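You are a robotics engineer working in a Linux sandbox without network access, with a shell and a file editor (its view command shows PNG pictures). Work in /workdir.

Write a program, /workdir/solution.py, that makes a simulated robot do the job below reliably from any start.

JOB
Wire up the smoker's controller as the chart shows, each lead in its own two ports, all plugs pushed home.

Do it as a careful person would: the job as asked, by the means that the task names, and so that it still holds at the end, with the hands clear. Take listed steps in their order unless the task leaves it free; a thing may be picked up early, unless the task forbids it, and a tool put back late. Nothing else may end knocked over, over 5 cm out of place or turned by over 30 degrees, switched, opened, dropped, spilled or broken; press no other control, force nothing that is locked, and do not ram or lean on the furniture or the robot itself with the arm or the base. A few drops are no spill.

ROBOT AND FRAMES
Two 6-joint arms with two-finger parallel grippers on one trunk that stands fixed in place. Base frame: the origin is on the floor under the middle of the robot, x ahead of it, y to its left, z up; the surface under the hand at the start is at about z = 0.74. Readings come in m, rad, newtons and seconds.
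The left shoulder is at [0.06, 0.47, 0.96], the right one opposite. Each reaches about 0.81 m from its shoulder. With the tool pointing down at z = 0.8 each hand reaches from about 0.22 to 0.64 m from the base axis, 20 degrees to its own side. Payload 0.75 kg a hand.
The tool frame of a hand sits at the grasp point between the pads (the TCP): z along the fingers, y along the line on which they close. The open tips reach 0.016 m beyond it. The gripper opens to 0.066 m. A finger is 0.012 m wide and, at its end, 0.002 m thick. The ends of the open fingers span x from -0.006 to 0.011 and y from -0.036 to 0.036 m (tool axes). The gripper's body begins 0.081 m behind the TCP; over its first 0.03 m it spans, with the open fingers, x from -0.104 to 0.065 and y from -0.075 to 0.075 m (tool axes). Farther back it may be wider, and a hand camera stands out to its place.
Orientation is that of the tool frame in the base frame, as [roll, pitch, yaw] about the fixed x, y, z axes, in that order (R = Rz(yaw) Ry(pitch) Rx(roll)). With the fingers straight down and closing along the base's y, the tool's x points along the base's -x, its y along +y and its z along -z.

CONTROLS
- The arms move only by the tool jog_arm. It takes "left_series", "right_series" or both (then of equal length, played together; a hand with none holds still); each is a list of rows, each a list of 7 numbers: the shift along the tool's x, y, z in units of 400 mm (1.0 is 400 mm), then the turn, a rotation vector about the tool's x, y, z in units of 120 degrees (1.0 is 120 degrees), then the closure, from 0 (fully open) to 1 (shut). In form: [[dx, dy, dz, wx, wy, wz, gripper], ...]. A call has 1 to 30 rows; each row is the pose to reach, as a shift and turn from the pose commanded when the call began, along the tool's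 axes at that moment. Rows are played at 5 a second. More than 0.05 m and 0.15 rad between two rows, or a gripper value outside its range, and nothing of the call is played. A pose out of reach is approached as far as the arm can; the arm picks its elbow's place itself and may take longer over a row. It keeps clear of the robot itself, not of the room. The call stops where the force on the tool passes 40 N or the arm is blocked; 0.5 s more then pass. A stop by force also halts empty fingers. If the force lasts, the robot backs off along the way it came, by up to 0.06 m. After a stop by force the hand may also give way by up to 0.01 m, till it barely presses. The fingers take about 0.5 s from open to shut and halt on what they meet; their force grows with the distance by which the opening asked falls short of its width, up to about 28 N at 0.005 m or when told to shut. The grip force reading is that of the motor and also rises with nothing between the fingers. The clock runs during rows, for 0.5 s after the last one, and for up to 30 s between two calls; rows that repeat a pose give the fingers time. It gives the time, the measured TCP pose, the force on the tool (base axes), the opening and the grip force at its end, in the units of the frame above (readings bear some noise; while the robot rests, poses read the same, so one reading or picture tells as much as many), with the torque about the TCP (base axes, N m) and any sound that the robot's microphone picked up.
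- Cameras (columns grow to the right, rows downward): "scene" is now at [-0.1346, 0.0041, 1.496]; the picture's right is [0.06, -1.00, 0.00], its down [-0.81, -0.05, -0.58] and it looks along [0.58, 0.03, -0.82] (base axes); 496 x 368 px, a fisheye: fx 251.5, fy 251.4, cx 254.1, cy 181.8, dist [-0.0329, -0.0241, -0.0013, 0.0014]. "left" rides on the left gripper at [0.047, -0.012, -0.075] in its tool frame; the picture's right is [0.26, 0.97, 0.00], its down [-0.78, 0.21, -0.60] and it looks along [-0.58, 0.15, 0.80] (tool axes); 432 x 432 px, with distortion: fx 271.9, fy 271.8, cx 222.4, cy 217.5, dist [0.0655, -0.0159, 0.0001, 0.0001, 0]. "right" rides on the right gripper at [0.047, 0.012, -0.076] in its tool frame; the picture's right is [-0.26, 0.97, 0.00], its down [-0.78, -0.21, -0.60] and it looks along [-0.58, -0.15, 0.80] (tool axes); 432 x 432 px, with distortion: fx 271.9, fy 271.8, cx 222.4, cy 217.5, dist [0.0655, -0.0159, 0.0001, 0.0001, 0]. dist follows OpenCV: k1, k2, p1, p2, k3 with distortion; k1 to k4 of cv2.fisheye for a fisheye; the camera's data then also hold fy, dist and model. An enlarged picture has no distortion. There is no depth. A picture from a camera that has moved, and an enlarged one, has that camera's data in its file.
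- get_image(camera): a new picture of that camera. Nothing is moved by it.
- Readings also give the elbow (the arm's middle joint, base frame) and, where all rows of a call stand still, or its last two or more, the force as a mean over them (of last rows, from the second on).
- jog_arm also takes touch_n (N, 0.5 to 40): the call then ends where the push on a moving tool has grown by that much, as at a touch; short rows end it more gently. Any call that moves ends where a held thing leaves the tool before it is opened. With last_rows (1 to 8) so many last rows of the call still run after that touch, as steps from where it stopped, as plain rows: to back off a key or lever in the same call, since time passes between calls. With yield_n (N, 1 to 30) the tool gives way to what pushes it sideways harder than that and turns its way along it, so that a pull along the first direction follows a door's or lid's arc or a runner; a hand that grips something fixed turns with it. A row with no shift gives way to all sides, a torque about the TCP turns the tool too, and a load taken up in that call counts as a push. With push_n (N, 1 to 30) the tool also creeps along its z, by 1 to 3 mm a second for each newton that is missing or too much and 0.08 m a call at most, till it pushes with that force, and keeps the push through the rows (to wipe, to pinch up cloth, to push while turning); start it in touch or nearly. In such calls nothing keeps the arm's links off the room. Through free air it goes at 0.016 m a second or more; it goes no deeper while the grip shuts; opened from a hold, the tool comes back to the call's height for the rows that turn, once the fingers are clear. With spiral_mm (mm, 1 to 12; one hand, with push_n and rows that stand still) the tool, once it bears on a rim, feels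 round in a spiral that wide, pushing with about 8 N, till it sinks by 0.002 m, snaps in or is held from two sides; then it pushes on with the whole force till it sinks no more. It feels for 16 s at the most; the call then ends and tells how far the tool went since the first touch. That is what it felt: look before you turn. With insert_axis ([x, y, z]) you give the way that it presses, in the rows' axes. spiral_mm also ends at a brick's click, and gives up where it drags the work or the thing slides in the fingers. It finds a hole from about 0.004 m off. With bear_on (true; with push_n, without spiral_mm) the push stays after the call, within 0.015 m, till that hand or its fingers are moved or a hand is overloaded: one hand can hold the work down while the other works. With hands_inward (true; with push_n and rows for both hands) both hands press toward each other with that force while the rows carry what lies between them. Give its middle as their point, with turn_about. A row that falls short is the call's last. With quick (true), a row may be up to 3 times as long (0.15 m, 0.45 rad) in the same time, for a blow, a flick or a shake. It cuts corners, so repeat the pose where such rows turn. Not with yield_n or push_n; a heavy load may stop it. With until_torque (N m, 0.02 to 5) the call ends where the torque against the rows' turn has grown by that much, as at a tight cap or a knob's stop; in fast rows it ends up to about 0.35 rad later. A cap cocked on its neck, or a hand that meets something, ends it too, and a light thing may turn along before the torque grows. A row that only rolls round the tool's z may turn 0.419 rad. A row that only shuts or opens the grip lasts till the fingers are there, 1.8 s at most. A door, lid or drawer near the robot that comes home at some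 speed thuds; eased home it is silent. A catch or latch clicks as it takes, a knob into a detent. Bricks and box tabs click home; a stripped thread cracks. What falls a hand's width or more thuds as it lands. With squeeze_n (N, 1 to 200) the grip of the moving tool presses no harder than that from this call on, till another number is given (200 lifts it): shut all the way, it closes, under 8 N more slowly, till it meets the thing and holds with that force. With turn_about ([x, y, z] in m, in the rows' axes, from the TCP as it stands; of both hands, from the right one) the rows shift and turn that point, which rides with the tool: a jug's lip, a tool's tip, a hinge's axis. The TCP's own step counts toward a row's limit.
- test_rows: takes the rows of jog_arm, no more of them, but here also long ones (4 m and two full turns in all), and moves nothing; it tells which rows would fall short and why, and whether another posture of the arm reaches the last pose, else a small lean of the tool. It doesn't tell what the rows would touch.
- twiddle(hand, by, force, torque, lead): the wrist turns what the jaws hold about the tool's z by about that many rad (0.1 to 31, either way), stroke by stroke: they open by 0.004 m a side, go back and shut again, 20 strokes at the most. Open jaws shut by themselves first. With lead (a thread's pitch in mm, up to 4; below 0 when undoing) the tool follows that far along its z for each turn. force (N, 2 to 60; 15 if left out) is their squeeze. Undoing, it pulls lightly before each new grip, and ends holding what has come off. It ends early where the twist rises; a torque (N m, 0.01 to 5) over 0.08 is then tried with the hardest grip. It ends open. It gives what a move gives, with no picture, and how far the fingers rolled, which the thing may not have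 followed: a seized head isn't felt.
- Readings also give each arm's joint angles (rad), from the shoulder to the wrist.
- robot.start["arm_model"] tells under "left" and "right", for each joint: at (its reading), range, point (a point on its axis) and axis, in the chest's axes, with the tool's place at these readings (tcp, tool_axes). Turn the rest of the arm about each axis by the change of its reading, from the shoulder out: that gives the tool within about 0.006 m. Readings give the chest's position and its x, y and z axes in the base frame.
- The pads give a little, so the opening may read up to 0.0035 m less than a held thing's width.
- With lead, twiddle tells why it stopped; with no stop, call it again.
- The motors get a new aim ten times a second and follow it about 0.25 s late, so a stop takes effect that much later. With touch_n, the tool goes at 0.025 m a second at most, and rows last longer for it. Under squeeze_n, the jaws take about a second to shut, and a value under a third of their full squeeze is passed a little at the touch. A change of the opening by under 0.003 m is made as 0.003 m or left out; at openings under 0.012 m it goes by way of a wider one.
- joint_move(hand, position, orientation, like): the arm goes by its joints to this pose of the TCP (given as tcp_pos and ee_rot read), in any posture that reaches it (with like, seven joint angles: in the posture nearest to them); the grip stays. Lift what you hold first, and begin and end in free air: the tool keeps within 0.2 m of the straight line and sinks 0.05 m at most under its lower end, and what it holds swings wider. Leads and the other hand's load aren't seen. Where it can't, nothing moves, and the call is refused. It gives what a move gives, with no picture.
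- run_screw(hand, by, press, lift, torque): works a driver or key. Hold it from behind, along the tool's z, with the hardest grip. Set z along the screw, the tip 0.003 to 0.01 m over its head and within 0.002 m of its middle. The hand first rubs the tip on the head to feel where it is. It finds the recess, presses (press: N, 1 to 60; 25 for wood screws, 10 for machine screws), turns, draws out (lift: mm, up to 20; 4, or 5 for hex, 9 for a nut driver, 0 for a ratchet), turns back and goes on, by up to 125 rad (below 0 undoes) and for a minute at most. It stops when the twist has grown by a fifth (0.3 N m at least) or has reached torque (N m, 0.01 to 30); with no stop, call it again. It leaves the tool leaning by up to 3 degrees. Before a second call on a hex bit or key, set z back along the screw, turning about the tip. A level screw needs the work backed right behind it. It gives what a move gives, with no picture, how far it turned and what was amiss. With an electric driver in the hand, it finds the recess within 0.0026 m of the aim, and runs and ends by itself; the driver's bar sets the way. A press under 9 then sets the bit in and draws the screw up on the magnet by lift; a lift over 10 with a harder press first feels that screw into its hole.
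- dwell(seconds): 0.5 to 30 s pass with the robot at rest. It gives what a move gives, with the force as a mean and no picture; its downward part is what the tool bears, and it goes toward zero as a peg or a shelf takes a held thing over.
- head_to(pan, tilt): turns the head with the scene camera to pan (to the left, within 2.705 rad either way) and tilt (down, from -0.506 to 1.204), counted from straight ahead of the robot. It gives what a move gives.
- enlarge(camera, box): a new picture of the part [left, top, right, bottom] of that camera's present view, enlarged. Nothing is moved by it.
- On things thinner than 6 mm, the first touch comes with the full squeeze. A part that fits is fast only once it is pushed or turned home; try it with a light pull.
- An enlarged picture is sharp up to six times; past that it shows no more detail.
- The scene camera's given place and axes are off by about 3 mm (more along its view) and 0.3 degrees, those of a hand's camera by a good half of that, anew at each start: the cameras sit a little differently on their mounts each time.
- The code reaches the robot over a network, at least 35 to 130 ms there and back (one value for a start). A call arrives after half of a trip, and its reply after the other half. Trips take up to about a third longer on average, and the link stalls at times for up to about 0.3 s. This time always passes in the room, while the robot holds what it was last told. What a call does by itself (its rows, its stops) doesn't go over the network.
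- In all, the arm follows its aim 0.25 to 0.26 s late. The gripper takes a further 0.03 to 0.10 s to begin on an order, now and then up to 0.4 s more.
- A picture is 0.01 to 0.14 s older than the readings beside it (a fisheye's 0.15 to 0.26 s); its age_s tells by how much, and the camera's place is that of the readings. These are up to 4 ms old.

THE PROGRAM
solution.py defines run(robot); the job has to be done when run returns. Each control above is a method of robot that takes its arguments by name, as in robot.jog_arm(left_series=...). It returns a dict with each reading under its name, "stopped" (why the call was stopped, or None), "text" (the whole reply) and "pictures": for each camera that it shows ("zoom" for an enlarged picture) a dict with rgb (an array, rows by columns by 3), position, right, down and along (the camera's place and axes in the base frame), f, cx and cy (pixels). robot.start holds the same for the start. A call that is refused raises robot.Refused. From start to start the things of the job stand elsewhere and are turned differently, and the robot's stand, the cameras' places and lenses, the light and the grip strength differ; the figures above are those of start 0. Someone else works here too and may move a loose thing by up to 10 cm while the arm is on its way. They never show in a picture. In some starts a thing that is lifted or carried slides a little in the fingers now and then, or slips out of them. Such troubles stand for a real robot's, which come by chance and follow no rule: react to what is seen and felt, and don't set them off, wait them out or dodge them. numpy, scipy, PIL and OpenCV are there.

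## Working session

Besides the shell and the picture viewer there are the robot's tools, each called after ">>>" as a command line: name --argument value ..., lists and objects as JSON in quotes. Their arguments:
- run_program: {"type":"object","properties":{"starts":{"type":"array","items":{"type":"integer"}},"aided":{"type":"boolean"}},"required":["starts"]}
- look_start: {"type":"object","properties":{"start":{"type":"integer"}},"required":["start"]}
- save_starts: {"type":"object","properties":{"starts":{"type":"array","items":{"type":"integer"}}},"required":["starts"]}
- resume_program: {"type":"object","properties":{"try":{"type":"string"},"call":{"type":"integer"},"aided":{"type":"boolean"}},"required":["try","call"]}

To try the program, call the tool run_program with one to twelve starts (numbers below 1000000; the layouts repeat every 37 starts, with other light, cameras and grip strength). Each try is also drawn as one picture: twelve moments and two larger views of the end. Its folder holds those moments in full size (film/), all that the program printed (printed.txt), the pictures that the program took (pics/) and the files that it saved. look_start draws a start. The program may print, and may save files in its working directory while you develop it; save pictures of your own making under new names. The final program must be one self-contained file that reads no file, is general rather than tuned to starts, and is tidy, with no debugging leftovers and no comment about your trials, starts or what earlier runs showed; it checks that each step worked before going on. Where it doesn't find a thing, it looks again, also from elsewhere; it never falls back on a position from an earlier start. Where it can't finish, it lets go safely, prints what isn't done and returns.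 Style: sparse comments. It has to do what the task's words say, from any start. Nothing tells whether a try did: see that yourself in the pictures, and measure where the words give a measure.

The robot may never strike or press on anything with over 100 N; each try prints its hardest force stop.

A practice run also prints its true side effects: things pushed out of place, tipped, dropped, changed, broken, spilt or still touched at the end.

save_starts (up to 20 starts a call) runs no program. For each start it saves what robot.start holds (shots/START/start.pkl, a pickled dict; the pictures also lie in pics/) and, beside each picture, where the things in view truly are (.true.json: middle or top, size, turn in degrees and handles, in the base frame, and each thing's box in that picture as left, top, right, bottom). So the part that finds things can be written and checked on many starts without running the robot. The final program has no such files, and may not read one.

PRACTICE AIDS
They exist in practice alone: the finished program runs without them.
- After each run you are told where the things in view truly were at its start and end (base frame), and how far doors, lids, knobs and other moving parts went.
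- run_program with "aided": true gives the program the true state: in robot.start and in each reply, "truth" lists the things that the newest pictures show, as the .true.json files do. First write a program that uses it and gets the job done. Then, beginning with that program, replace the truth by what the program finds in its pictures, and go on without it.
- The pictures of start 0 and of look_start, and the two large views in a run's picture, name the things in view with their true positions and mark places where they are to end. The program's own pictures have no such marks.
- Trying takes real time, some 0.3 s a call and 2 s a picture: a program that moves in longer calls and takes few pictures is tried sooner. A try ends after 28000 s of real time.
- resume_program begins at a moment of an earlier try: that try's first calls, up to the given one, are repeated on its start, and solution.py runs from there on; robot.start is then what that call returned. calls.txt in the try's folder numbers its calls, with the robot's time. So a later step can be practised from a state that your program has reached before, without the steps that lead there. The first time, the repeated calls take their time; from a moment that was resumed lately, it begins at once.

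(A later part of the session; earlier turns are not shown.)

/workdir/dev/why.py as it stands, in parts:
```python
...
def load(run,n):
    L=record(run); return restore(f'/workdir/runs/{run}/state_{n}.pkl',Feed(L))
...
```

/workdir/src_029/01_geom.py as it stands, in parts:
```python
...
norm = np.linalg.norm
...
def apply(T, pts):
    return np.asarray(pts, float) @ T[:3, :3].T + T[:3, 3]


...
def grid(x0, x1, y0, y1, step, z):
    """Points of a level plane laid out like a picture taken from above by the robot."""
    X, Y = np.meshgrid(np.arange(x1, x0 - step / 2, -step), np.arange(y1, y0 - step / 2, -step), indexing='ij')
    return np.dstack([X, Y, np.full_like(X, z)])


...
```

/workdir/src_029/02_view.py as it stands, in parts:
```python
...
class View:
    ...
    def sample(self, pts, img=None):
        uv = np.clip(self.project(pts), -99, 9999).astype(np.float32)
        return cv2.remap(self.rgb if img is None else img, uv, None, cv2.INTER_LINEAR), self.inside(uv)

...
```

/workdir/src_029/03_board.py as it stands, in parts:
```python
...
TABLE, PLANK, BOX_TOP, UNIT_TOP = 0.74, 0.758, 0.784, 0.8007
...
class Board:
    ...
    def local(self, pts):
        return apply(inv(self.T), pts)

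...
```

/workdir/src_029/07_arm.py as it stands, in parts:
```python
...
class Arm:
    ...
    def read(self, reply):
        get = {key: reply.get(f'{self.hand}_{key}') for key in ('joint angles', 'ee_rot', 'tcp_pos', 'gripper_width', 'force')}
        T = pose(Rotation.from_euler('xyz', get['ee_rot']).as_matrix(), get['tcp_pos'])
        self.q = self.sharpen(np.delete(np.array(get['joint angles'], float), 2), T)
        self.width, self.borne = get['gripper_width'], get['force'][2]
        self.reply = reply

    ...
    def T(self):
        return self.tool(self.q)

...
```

View /workdir/pics/m.png

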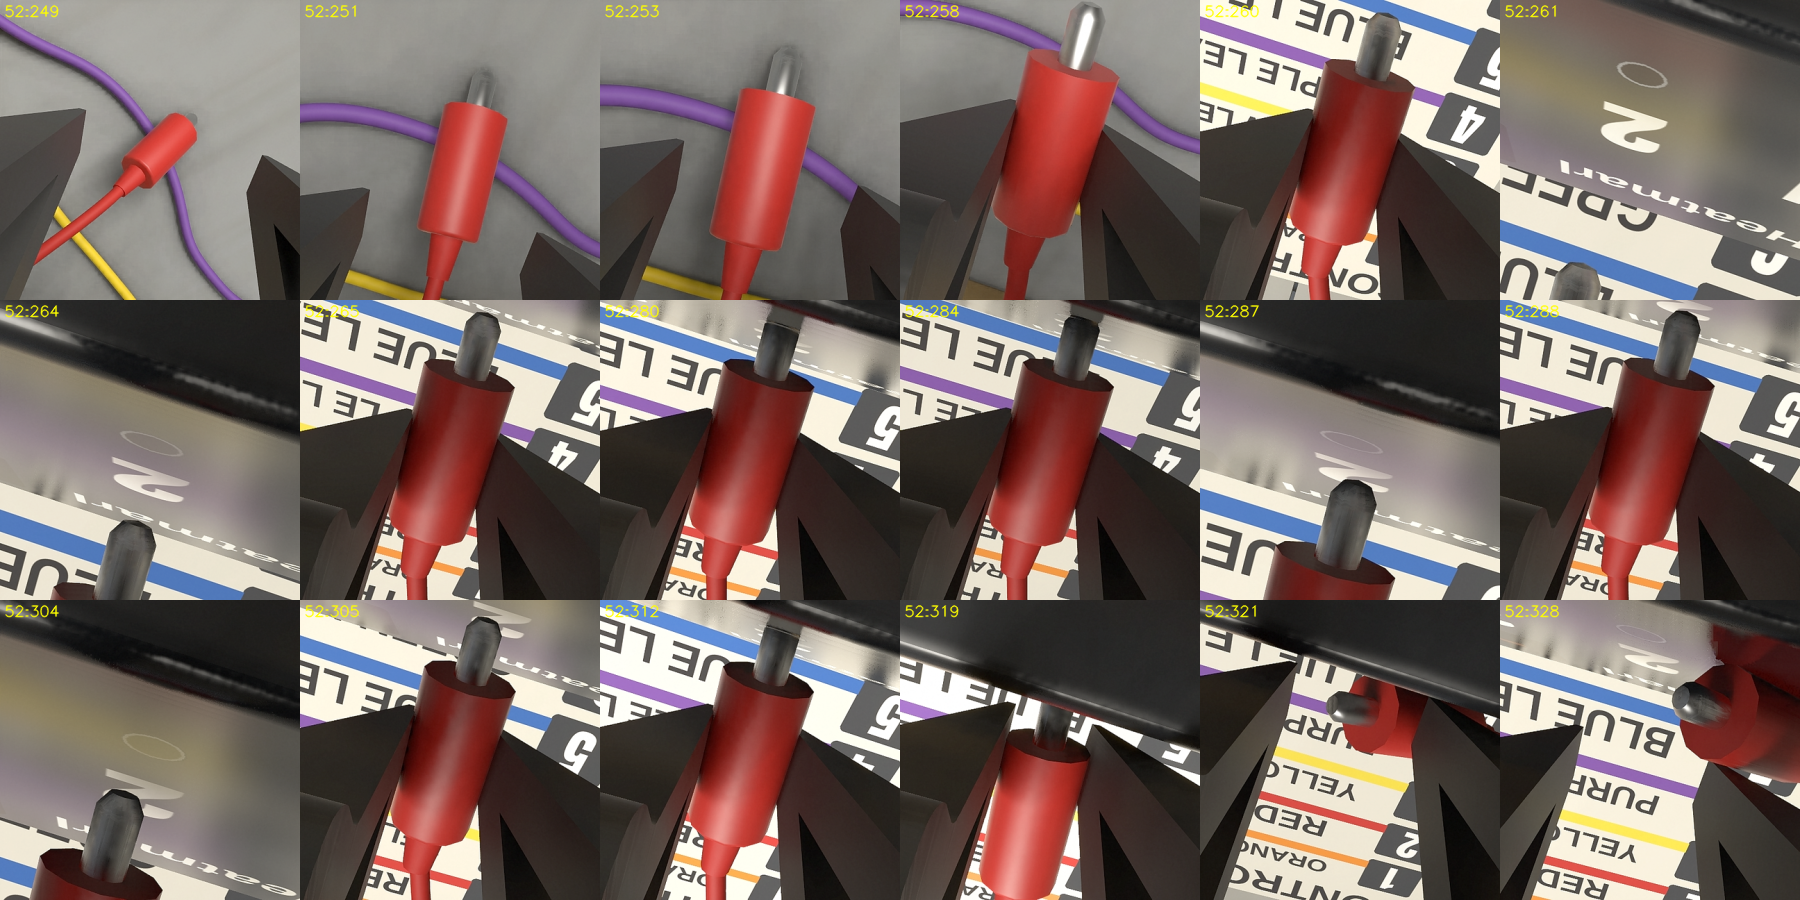

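```bash
cd /workdir; cat > dev/stats3.py <<'E'
import sys,re,glob,numpy as np
rows=[]
for d in sorted(sum([glob.glob(f'/workdir/runs/{r}_start*') for r in sys.argv[1:]],[])):
    cur=None
    for l in open(d+'/printed.txt'):
        w=l.split()
        if not w: continue
        if w[0]=='MOVE':
            cur=dict(d=d[-11:],n=w[1],port=l.split('port ')[1].split()[0],tilt=None,dabs=0,end='',fit=0,nom=float(l.split('[')[2].split()[0])); rows.append(cur)
        elif cur is None: continue
        elif w[:2]==['in','hand'] and cur['dabs']==0: cur['tilt']=float(l.split('[')[2].replace(']',' ').split()[1]); cur['fit']=float(w[3])
        elif w[0]=='dab': cur['dabs']+=1
        elif w[0]=='seated': cur['end']=w[1]
        elif w[0]=='Trying': cur['end']='fail'
rows=[r for r in rows if r['dabs']]
for lo,hi in ((0,19),(19,21),(21,23),(23,26),(26,30),(30,35),(35,60)):
    for ctl in (0,1):
        R=[r for r in rows if lo<=r['tilt']<hi and (int(r['port'])>=6)==ctl]
        if R: print(lo,hi,'ctl' if ctl else 'box',len(R),'dabs',np.bincount([r['dabs'] for r in R])[1:],'nosnap',sum(r['end']=='False' for r in R),'fail',sum(r['end']=='fail' for r in R))
for r in rows:
    if r['dabs']>3 or r['end']!='True': print(r)
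E
python3 dev/stats3.py 021 022 023 025 030
```

```text
0 19 box 2 dabs [2] nosnap 0 fail 0
19 21 box 2 dabs [1 1] nosnap 0 fail 0
19 21 ctl 2 dabs [0 0 0 1 1] nosnap 0 fail 1
21 23 box 9 dabs [8 0 0 1] nosnap 0 fail 0
21 23 ctl 4 dabs [3 1] nosnap 0 fail 0
23 26 box 34 dabs [28  3  1  0  1  1] nosnap 0 fail 0
23 26 ctl 29 dabs [25  2  1  0  0  0  0  0  0  0  0  0  0  1] nosnap 0 fail 1
26 30 box 14 dabs [7 3 2 0 2] nosnap 0 fail 0
26 30 ctl 22 dabs [15  4  1  0  0  0  1  0  0  0  0  0  1] nosnap 0 fail 0
30 35 box 65 dabs [52  8  4  0  1] nosnap 0 fail 0
30 35 ctl 112 dabs [102   7   2   0   1] nosnap 1 fail 0
35 60 box 201 dabs [169  19   8   3   1   1] nosnap 0 fail 0
35 60 ctl 153 dabs [132  13   5   1   0   0   0   0   0   1   0   0   0   1] nosnap 0 fail 1
{'d': '/021_start4', 'n': '345', 'port': '3', 'tilt': 23.7, 'dabs': 5, 'end': 'True', 'fit': 0.6312, 'nom': 24.0}
{'d': '022_start41', 'n': '342', 'port': '3', 'tilt': 29.4, 'dabs': 5, 'end': 'True', 'fit': 0.6062, 'nom': 32.0}
{'d': '022_start43', 'n': '508', 'port': '3', 'tilt': 29.4, 'dabs': 5, 'end': 'True', 'fit': 0.6687, 'nom': 32.0}
{'d': '022_start46', 'n': '96', 'port': '11', 'tilt': 42.2, 'dabs': 14, 'end': 'fail', 'fit': 0.6, 'nom': 40.0}
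{'d': '022_start46', 'n': '237', 'port': '11', 'tilt': 31.4, 'dabs': 5, 'end': 'True', 'fit': 0.75, 'nom': 32.0}
{'d': '022_start47', 'n': '368', 'port': '3', 'tilt': 40.0, 'dabs': 6, 'end': 'True', 'fit': 0.5625, 'nom': 40.0}
{'d': '023_start74', 'n': '208', 'port': '2', 'tilt': 38.8, 'dabs': 4, 'end': 'True', 'fit': 0.6625, 'nom': 40.0}
{'d': '023_start77', 'n': '425', 'port': '2', 'tilt': 31.2, 'dabs': 5, 'end': 'True', 'fit': 0.7375, 'nom': 32.0}
{'d': '023_start80', 'n': '491', 'port': '4', 'tilt': 37.6, 'dabs': 4, 'end': 'True', 'fit': 0.625, 'nom': 40.0}
{'d': '023_start83', 'n': '456', 'port': '6', 'tilt': 28.2, 'dabs': 13, 'end': 'True', 'fit': 0.4437, 'nom': 24.0}
{'d': '023_start85', 'n': '167', 'port': '11', 'tilt': 25.6, 'dabs': 14, 'end': 'fail', 'fit': 0.6813, 'nom': 24.0}
{'d': '023_start85', 'n': '316', 'port': '11', 'tilt': 40.6, 'dabs': 4, 'end': 'True', 'fit': 0.5938, 'nom': 40.0}
{'d': '023_start85', 'n': '452', 'port': '3', 'tilt': 24.6, 'dabs': 6, 'end': 'True', 'fit': 0.7125, 'nom': 24.0}
{'d': '025_start12', 'n': '476', 'port': '3', 'tilt': 22.7, 'dabs': 4, 'end': 'True', 'fit': 0.6125, 'nom': 24.0}
{'d': '025_start15', 'n': '262', 'port': '7', 'tilt': 19.9, 'dabs': 4, 'end': 'True', 'fit': 0.4688, 'nom': 24.0}
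{'d': '030_start50', 'n': '404', 'port': '8', 'tilt': 27.4, 'dabs': 7, 'end': 'True', 'fit': 0.6937, 'nom': 24.0}
{'d': '030_start51', 'n': '426', 'port': '4', 'tilt': 39.2, 'dabs': 4, 'end': 'True', 'fit': 0.475, 'nom': 40.0}
{'d': '030_start52', 'n': '246', 'port': '7', 'tilt': 19.3, 'dabs': 5, 'end': 'fail', 'fit': 0.4562, 'nom': 24.0}
{'d': '030_start54', 'n': '556', 'port': '8', 'tilt': 32.4, 'dabs': 1, 'end': 'False', 'fit': 0.7063, 'nom': 32.0}
{'d': '030_start55', 'n': '411', 'port': '8', 'tilt': 39.6, 'dabs': 10, 'end': 'True', 'fit': 0.6625, 'nom': 40.0}
{'d': '030_start57', 'n': '339', 'port': '3', 'tilt': 37.4, 'dabs': 5, 'end': 'True', 'fit': 0.75, 'nom': 32.0}
```

```bash
cd /workdir; cat > dev/w5.py <<'E'
exec(open('/workdir/dev/why.py').read().split("if __name__")[0])
import glob
from mont import mont
ims=[]
for s in (49,51,53,56,57,59):
    n=min(int(f.split('_')[-1][:-4]) for f in glob.glob(f'/workdir/runs/030_start{s}/state_*'))
    job=load(f'030_start{s}',n); v=job.wide
    cells=apply(job.board.T,grid(-0.4,0.5,-0.9,0.9,0.002,TABLE))
    img=np.uint8(np.clip(v.sample(cells,np.float32(v.rgb))[0]*(1 if v.rgb.max()>2 else 255),0,255)).copy()
    print(img.shape,job.board.T[:2,3])
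    for y in (-0.7,-0.6,0.6,0.7):
        for x in np.arange(-0.4,0.5,0.02): 
            i,j=np.unravel_index(norm(job.board.local(cells)[...,:2]-[x,y],axis=2).argmin(),cells.shape[:2]); img[i,j-1:j+1]=(255,0,0)
    i,j=np.unravel_index(norm(job.board.local(cells)[...,:2]-[-0.275,0],axis=2).argmin(),cells.shape[:2]); img[i,::6]=(255,0,0)
    ims.append(img)
cv2.imwrite('/workdir/pics/m.png',np.vstack([np.hstack(ims[k:k+2]) for k in (0,2,4)])[...,::-1])
E
PYTHONPATH=dev python3 dev/w5.py; sed -n 1,60p src/05_plugs.py
```

```text
# Plugs

RADIUS, BODY, RELIEF = 0.0075, 0.028, 0.01
LYING, CABLE = TABLE + RADIUS, TABLE + 0.003
COLOURS = {'red': (-1, 12, 0.35), 'orange': (22, 8, 0.5), 'yellow': (50, 9, 0.42),
           'green': (130, 35, 0.22), 'blue': (221, 16, 0.35), 'purple': (266, 24, 0.25)}


def white_point(rgb):
    px = rgb.reshape(-1, 3).astype(np.float32)
    px = px[(px.min(1) > 30) & (px.max(1) < 245)]
    return np.median(px / px.mean(1, keepdims=True), 0)


def colour_map(rgb, colour):
    hue, width, least = COLOURS[colour]
    h, s, v = cv2.split(cv2.cvtColor(blur(rgb, 0.7) / 255, cv2.COLOR_RGB2HSV))
    off = np.abs((h - hue + 180) % 360 - 180)
    return np.clip((width - off) / 3 + 0.5, 0, 1) * np.clip((s - least) / 0.12 + 0.5, 0, 1) * np.clip(s * v / 0.025 - 0.7, 0, 1)


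class Plug:
    def __init__(self, colour, centre, axis, fit=0.0):
        self.colour, self.centre, self.axis, self.fit = colour, np.array(centre, float), unit(axis), fit

    @property
    def face(self):
        return self.centre + self.axis * BODY / 2

    def moved(self, T):
        return Plug(self.colour, apply(T, self.centre), T[:3, :3] @ self.axis, self.fit)

    def rims(self):
        u, v = across(self.axis)
        a = np.linspace(0, 2 * np.pi, 36, endpoint=False)[:, None]
        ring = np.cos(a) * u + np.sin(a) * v
        return np.vstack([self.face - self.axis * s + ring * (0.99 * RADIUS - r)
                          for s, r in ((0, 0), (BODY - 0.001, 0), (BODY, 0.001))])


def resting(plug, pin):
    """How far a plug is from lying on the table, flat or propped on its pin."""
    sine, cosine = plug.axis[2], norm(plug.axis[:2])
    height = max(RADIUS * cosine + BODY / 2 * (np.hypot(sine, 0.03) - 0.03), 0.002 * cosine - (BODY / 2 + pin) * sine)
    off = np.array([(plug.centre[2] - TABLE - height) / 0.001, sine / 0.1])
    return np.sign(off) * np.sqrt(np.log1p(off ** 2))


def plug_patterns():
    """What a lying plug looks like from above at 1 mm a cell, for every turn."""
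    cells = grid(-0.03, 0.03, -0.03, 0.03, 0.001, 0)
    out = []
    for turn in rad(np.arange(0, 360, 6)):
        ahead, aside = np.moveaxis(cells @ rz(turn), 2, 0)[:2]
        s, t = np.abs(ahead), np.abs(aside)
        body = (s < 0.0135) & (t > 0.003) & (t < 0.007)
        tail = (ahead < -0.016) & (s < 0.027) & (t < 0.0025)
        flanks = (s < 0.0135) & (t > 0.0085) & (t < 0.0125)
        nose = (ahead > 0.016) & (s < 0.025) & (t < 0.006)Traceback (most recent call last):
  File "/workdir/dev/w5.py", line 1, in <module>
    exec(open('/workdir/dev/why.py').read().split("if __name__")[0])
    ~~~~^^^^^^^^^^^^^^^^^^^^^^^^^^^^^^^^^^^^^^^^^^^^^^^^^^^^^^^^^^^^
  File "<string>", line 2, in <module>
  File "<string>", line 2, in <module>
  File "/workdir/dev/mont.py", line 1, in <module>
    import sys, cv2, glob, numpy as np
ModuleNotFoundError: No module named 'cv2'
```

View /workdir/pics/m.png

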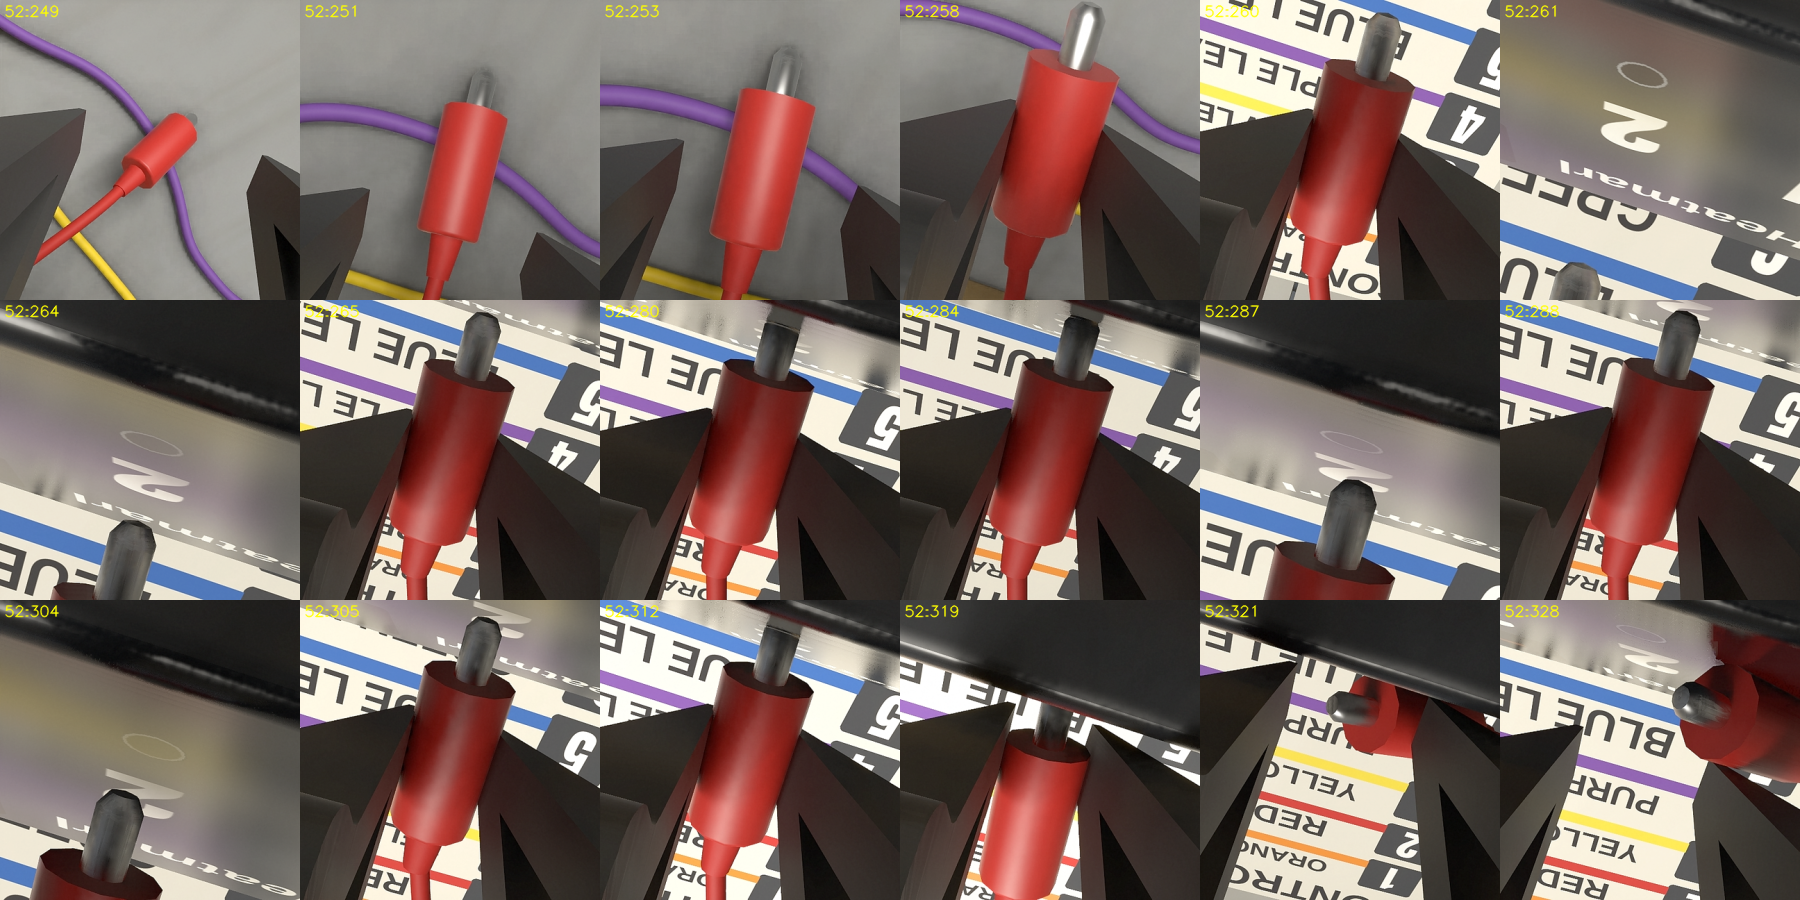

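```bash
cd /workdir; python3 dev/w5.py
```

```text
(451, 901, 3) [0.5    0.0128]
(451, 901, 3) [ 0.4504 -0.0388]
(451, 901, 3) [ 0.4532 -0.0911]
(451, 901, 3) [ 0.5048 -0.0393]
(451, 901, 3) [ 0.4523 -0.0372]
(451, 901, 3) [ 0.5635 -0.1389]
```

View /workdir/pics/m.png

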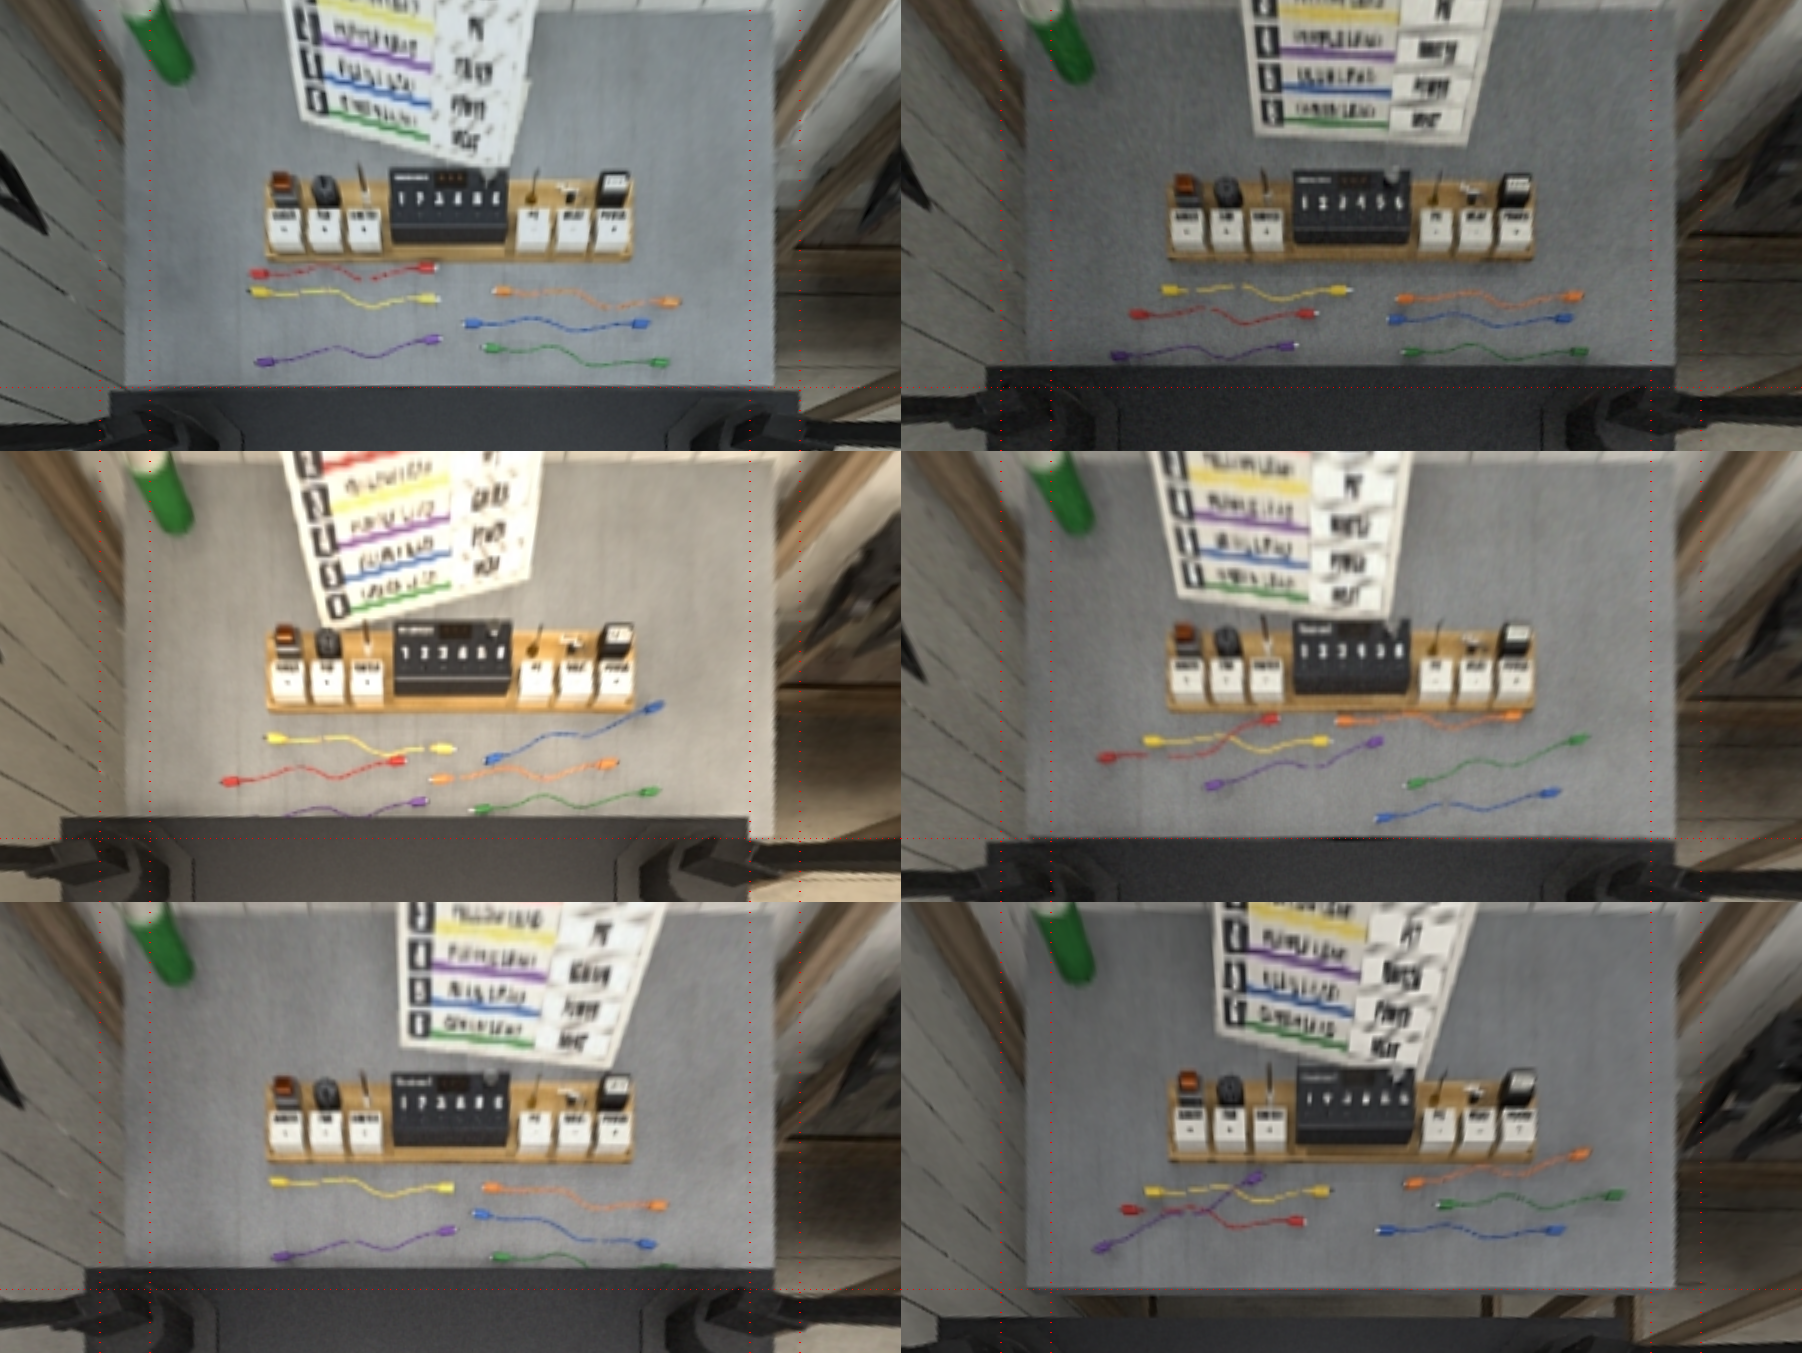

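```bash
cd /workdir; cat dev/ed.py; grep -n "^BASE\|^UNIT\|^BOXES\|^TABLE\|^def within" -A2 src/03_board.py src/01_geom.py | head -40; sed -n 60,100p src/05_plugs.py
```

```text
class Ed:
    def __init__(s,name): import glob; s.p=glob.glob(f'/workdir/src/{name}*')[0]; s.s=open(s.p).read()
    def sub(s,old,new,cnt=1):
        assert s.s.count(old)>=1,old
        s.s=s.s.replace(old,new) if cnt==0 else s.s.replace(old,new,cnt); s.save(); return s
    def block(s,start,end,new):
        a=s.s.index(start); b=s.s.index(end,a+1) if end else len(s.s); s.s=s.s[:a]+new+s.s[b:]; s.save(); return s
    def save(s): open(s.p,'w').write(s.s)
src/03_board.py:4:TABLE, PLANK, BOX_TOP, UNIT_TOP = 0.74, 0.758, 0.784, 0.8007
src/03_board.py-5-BOX_Y = (0.31, 0.235, 0.16, -0.16, -0.235, -0.31)
src/03_board.py-6-PORTS = np.array([[0.0, y, BOX_TOP] for y in BOX_Y] + [[0.0132, 0.035 * (2.5 - i), UNIT_TOP] for i in range(6)])
src/03_board.py:7:BOXES = [(-0.02, 0.04, y - 0.03, y + 0.03, BOX_TOP) for y in BOX_Y]
src/03_board.py:8:UNIT = (-0.008, 0.101, -0.11, 0.11, UNIT_TOP)
src/03_board.py:9:BASE = (-0.029, 0.12, -0.36, 0.36, PLANK)
src/03_board.py-10-SHEET = (-0.06, 0.13, -0.37, 0.37, 0.0005)
src/03_board.py-11-
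--
src/03_board.py:13:def within(p, block, pad=0.0):
src/03_board.py-14-    x0, x1, y0, y1 = block[:4]
src/03_board.py-15-    return (p[..., 0] > x0 - pad) & (p[..., 0] < x1 + pad) & (p[..., 1] > y0 - pad) & (p[..., 1] < y1 + pad)
        nose = (ahead > 0.016) & (s < 0.025) & (t < 0.006)
        shoulders = (ahead < -0.017) & (s < 0.027) & (t > 0.0055) & (t < 0.009)
        parts = ((body, 0.85), (tail, 0.15), (flanks, -0.5), (nose, -0.25), (shoulders, -0.1))
        out.append((turn, np.float32(sum(w * m / m.sum() for m, w in parts))))
    return out


PATTERNS = plug_patterns()


def lead_mask(img, colour):
    mask = colour_map(img, colour)
    strength = blur(np.ptp(img, axis=2), 0.7) * (mask > 0.3)
    return mask * np.clip((strength / (ndimage.maximum_filter(strength, 9) + 1e-3) - 0.35) / 0.2, 0, 1)


def spot_plugs(mask, cells, colour):
    """Plugs in a colour mask of a level plane sampled at 1 mm, the clearest first."""
    mask = np.pad(blur(mask, 0.8), 38)
    thick, found = blur(mask, 4.5), []
    for r, c in np.argwhere((thick == ndimage.maximum_filter(thick, 9)) & (thick > 0.5)):
        crop = mask[max(r - 38, 0):r + 39, max(c - 38, 0):c + 39]
        if crop.shape != (77, 77):
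            continue
        scores = [cv2.matchTemplate(crop, pattern, cv2.TM_CCORR) for _, pattern in PATTERNS]
        k = int(np.argmax([s.max() for s in scores]))
        dr, dc = np.unravel_index(scores[k].argmax(), scores[k].shape)
        centre = cells[0, 0] - np.array([r + dr - 46, c + dc - 46, 0]) * 0.001
        found.append(Plug(colour, centre, heading(PATTERNS[k][0]), scores[k].max()))
    kept = []
    for p in sorted(found, key=lambda p: -p.fit):
        if p.fit > 0.56 and all(norm(p.centre - k.centre) > 0.015 for k in kept):
            kept.append(p)
    return kept


def crossings_under(masks, colour):
    """How many times other leads break this one's mask by lying over it."""
    others = ndimage.binary_dilation(np.max([m for c, m in masks.items() if c != colour], 0) > 0.4, iterations=3)
    labels, _ = ndimage.label(masks[colour] > 0.35, np.ones((3, 3)))
    parts = [k for k in np.unique(labels[others]) if k and np.sum(labels == k) > 30]
```

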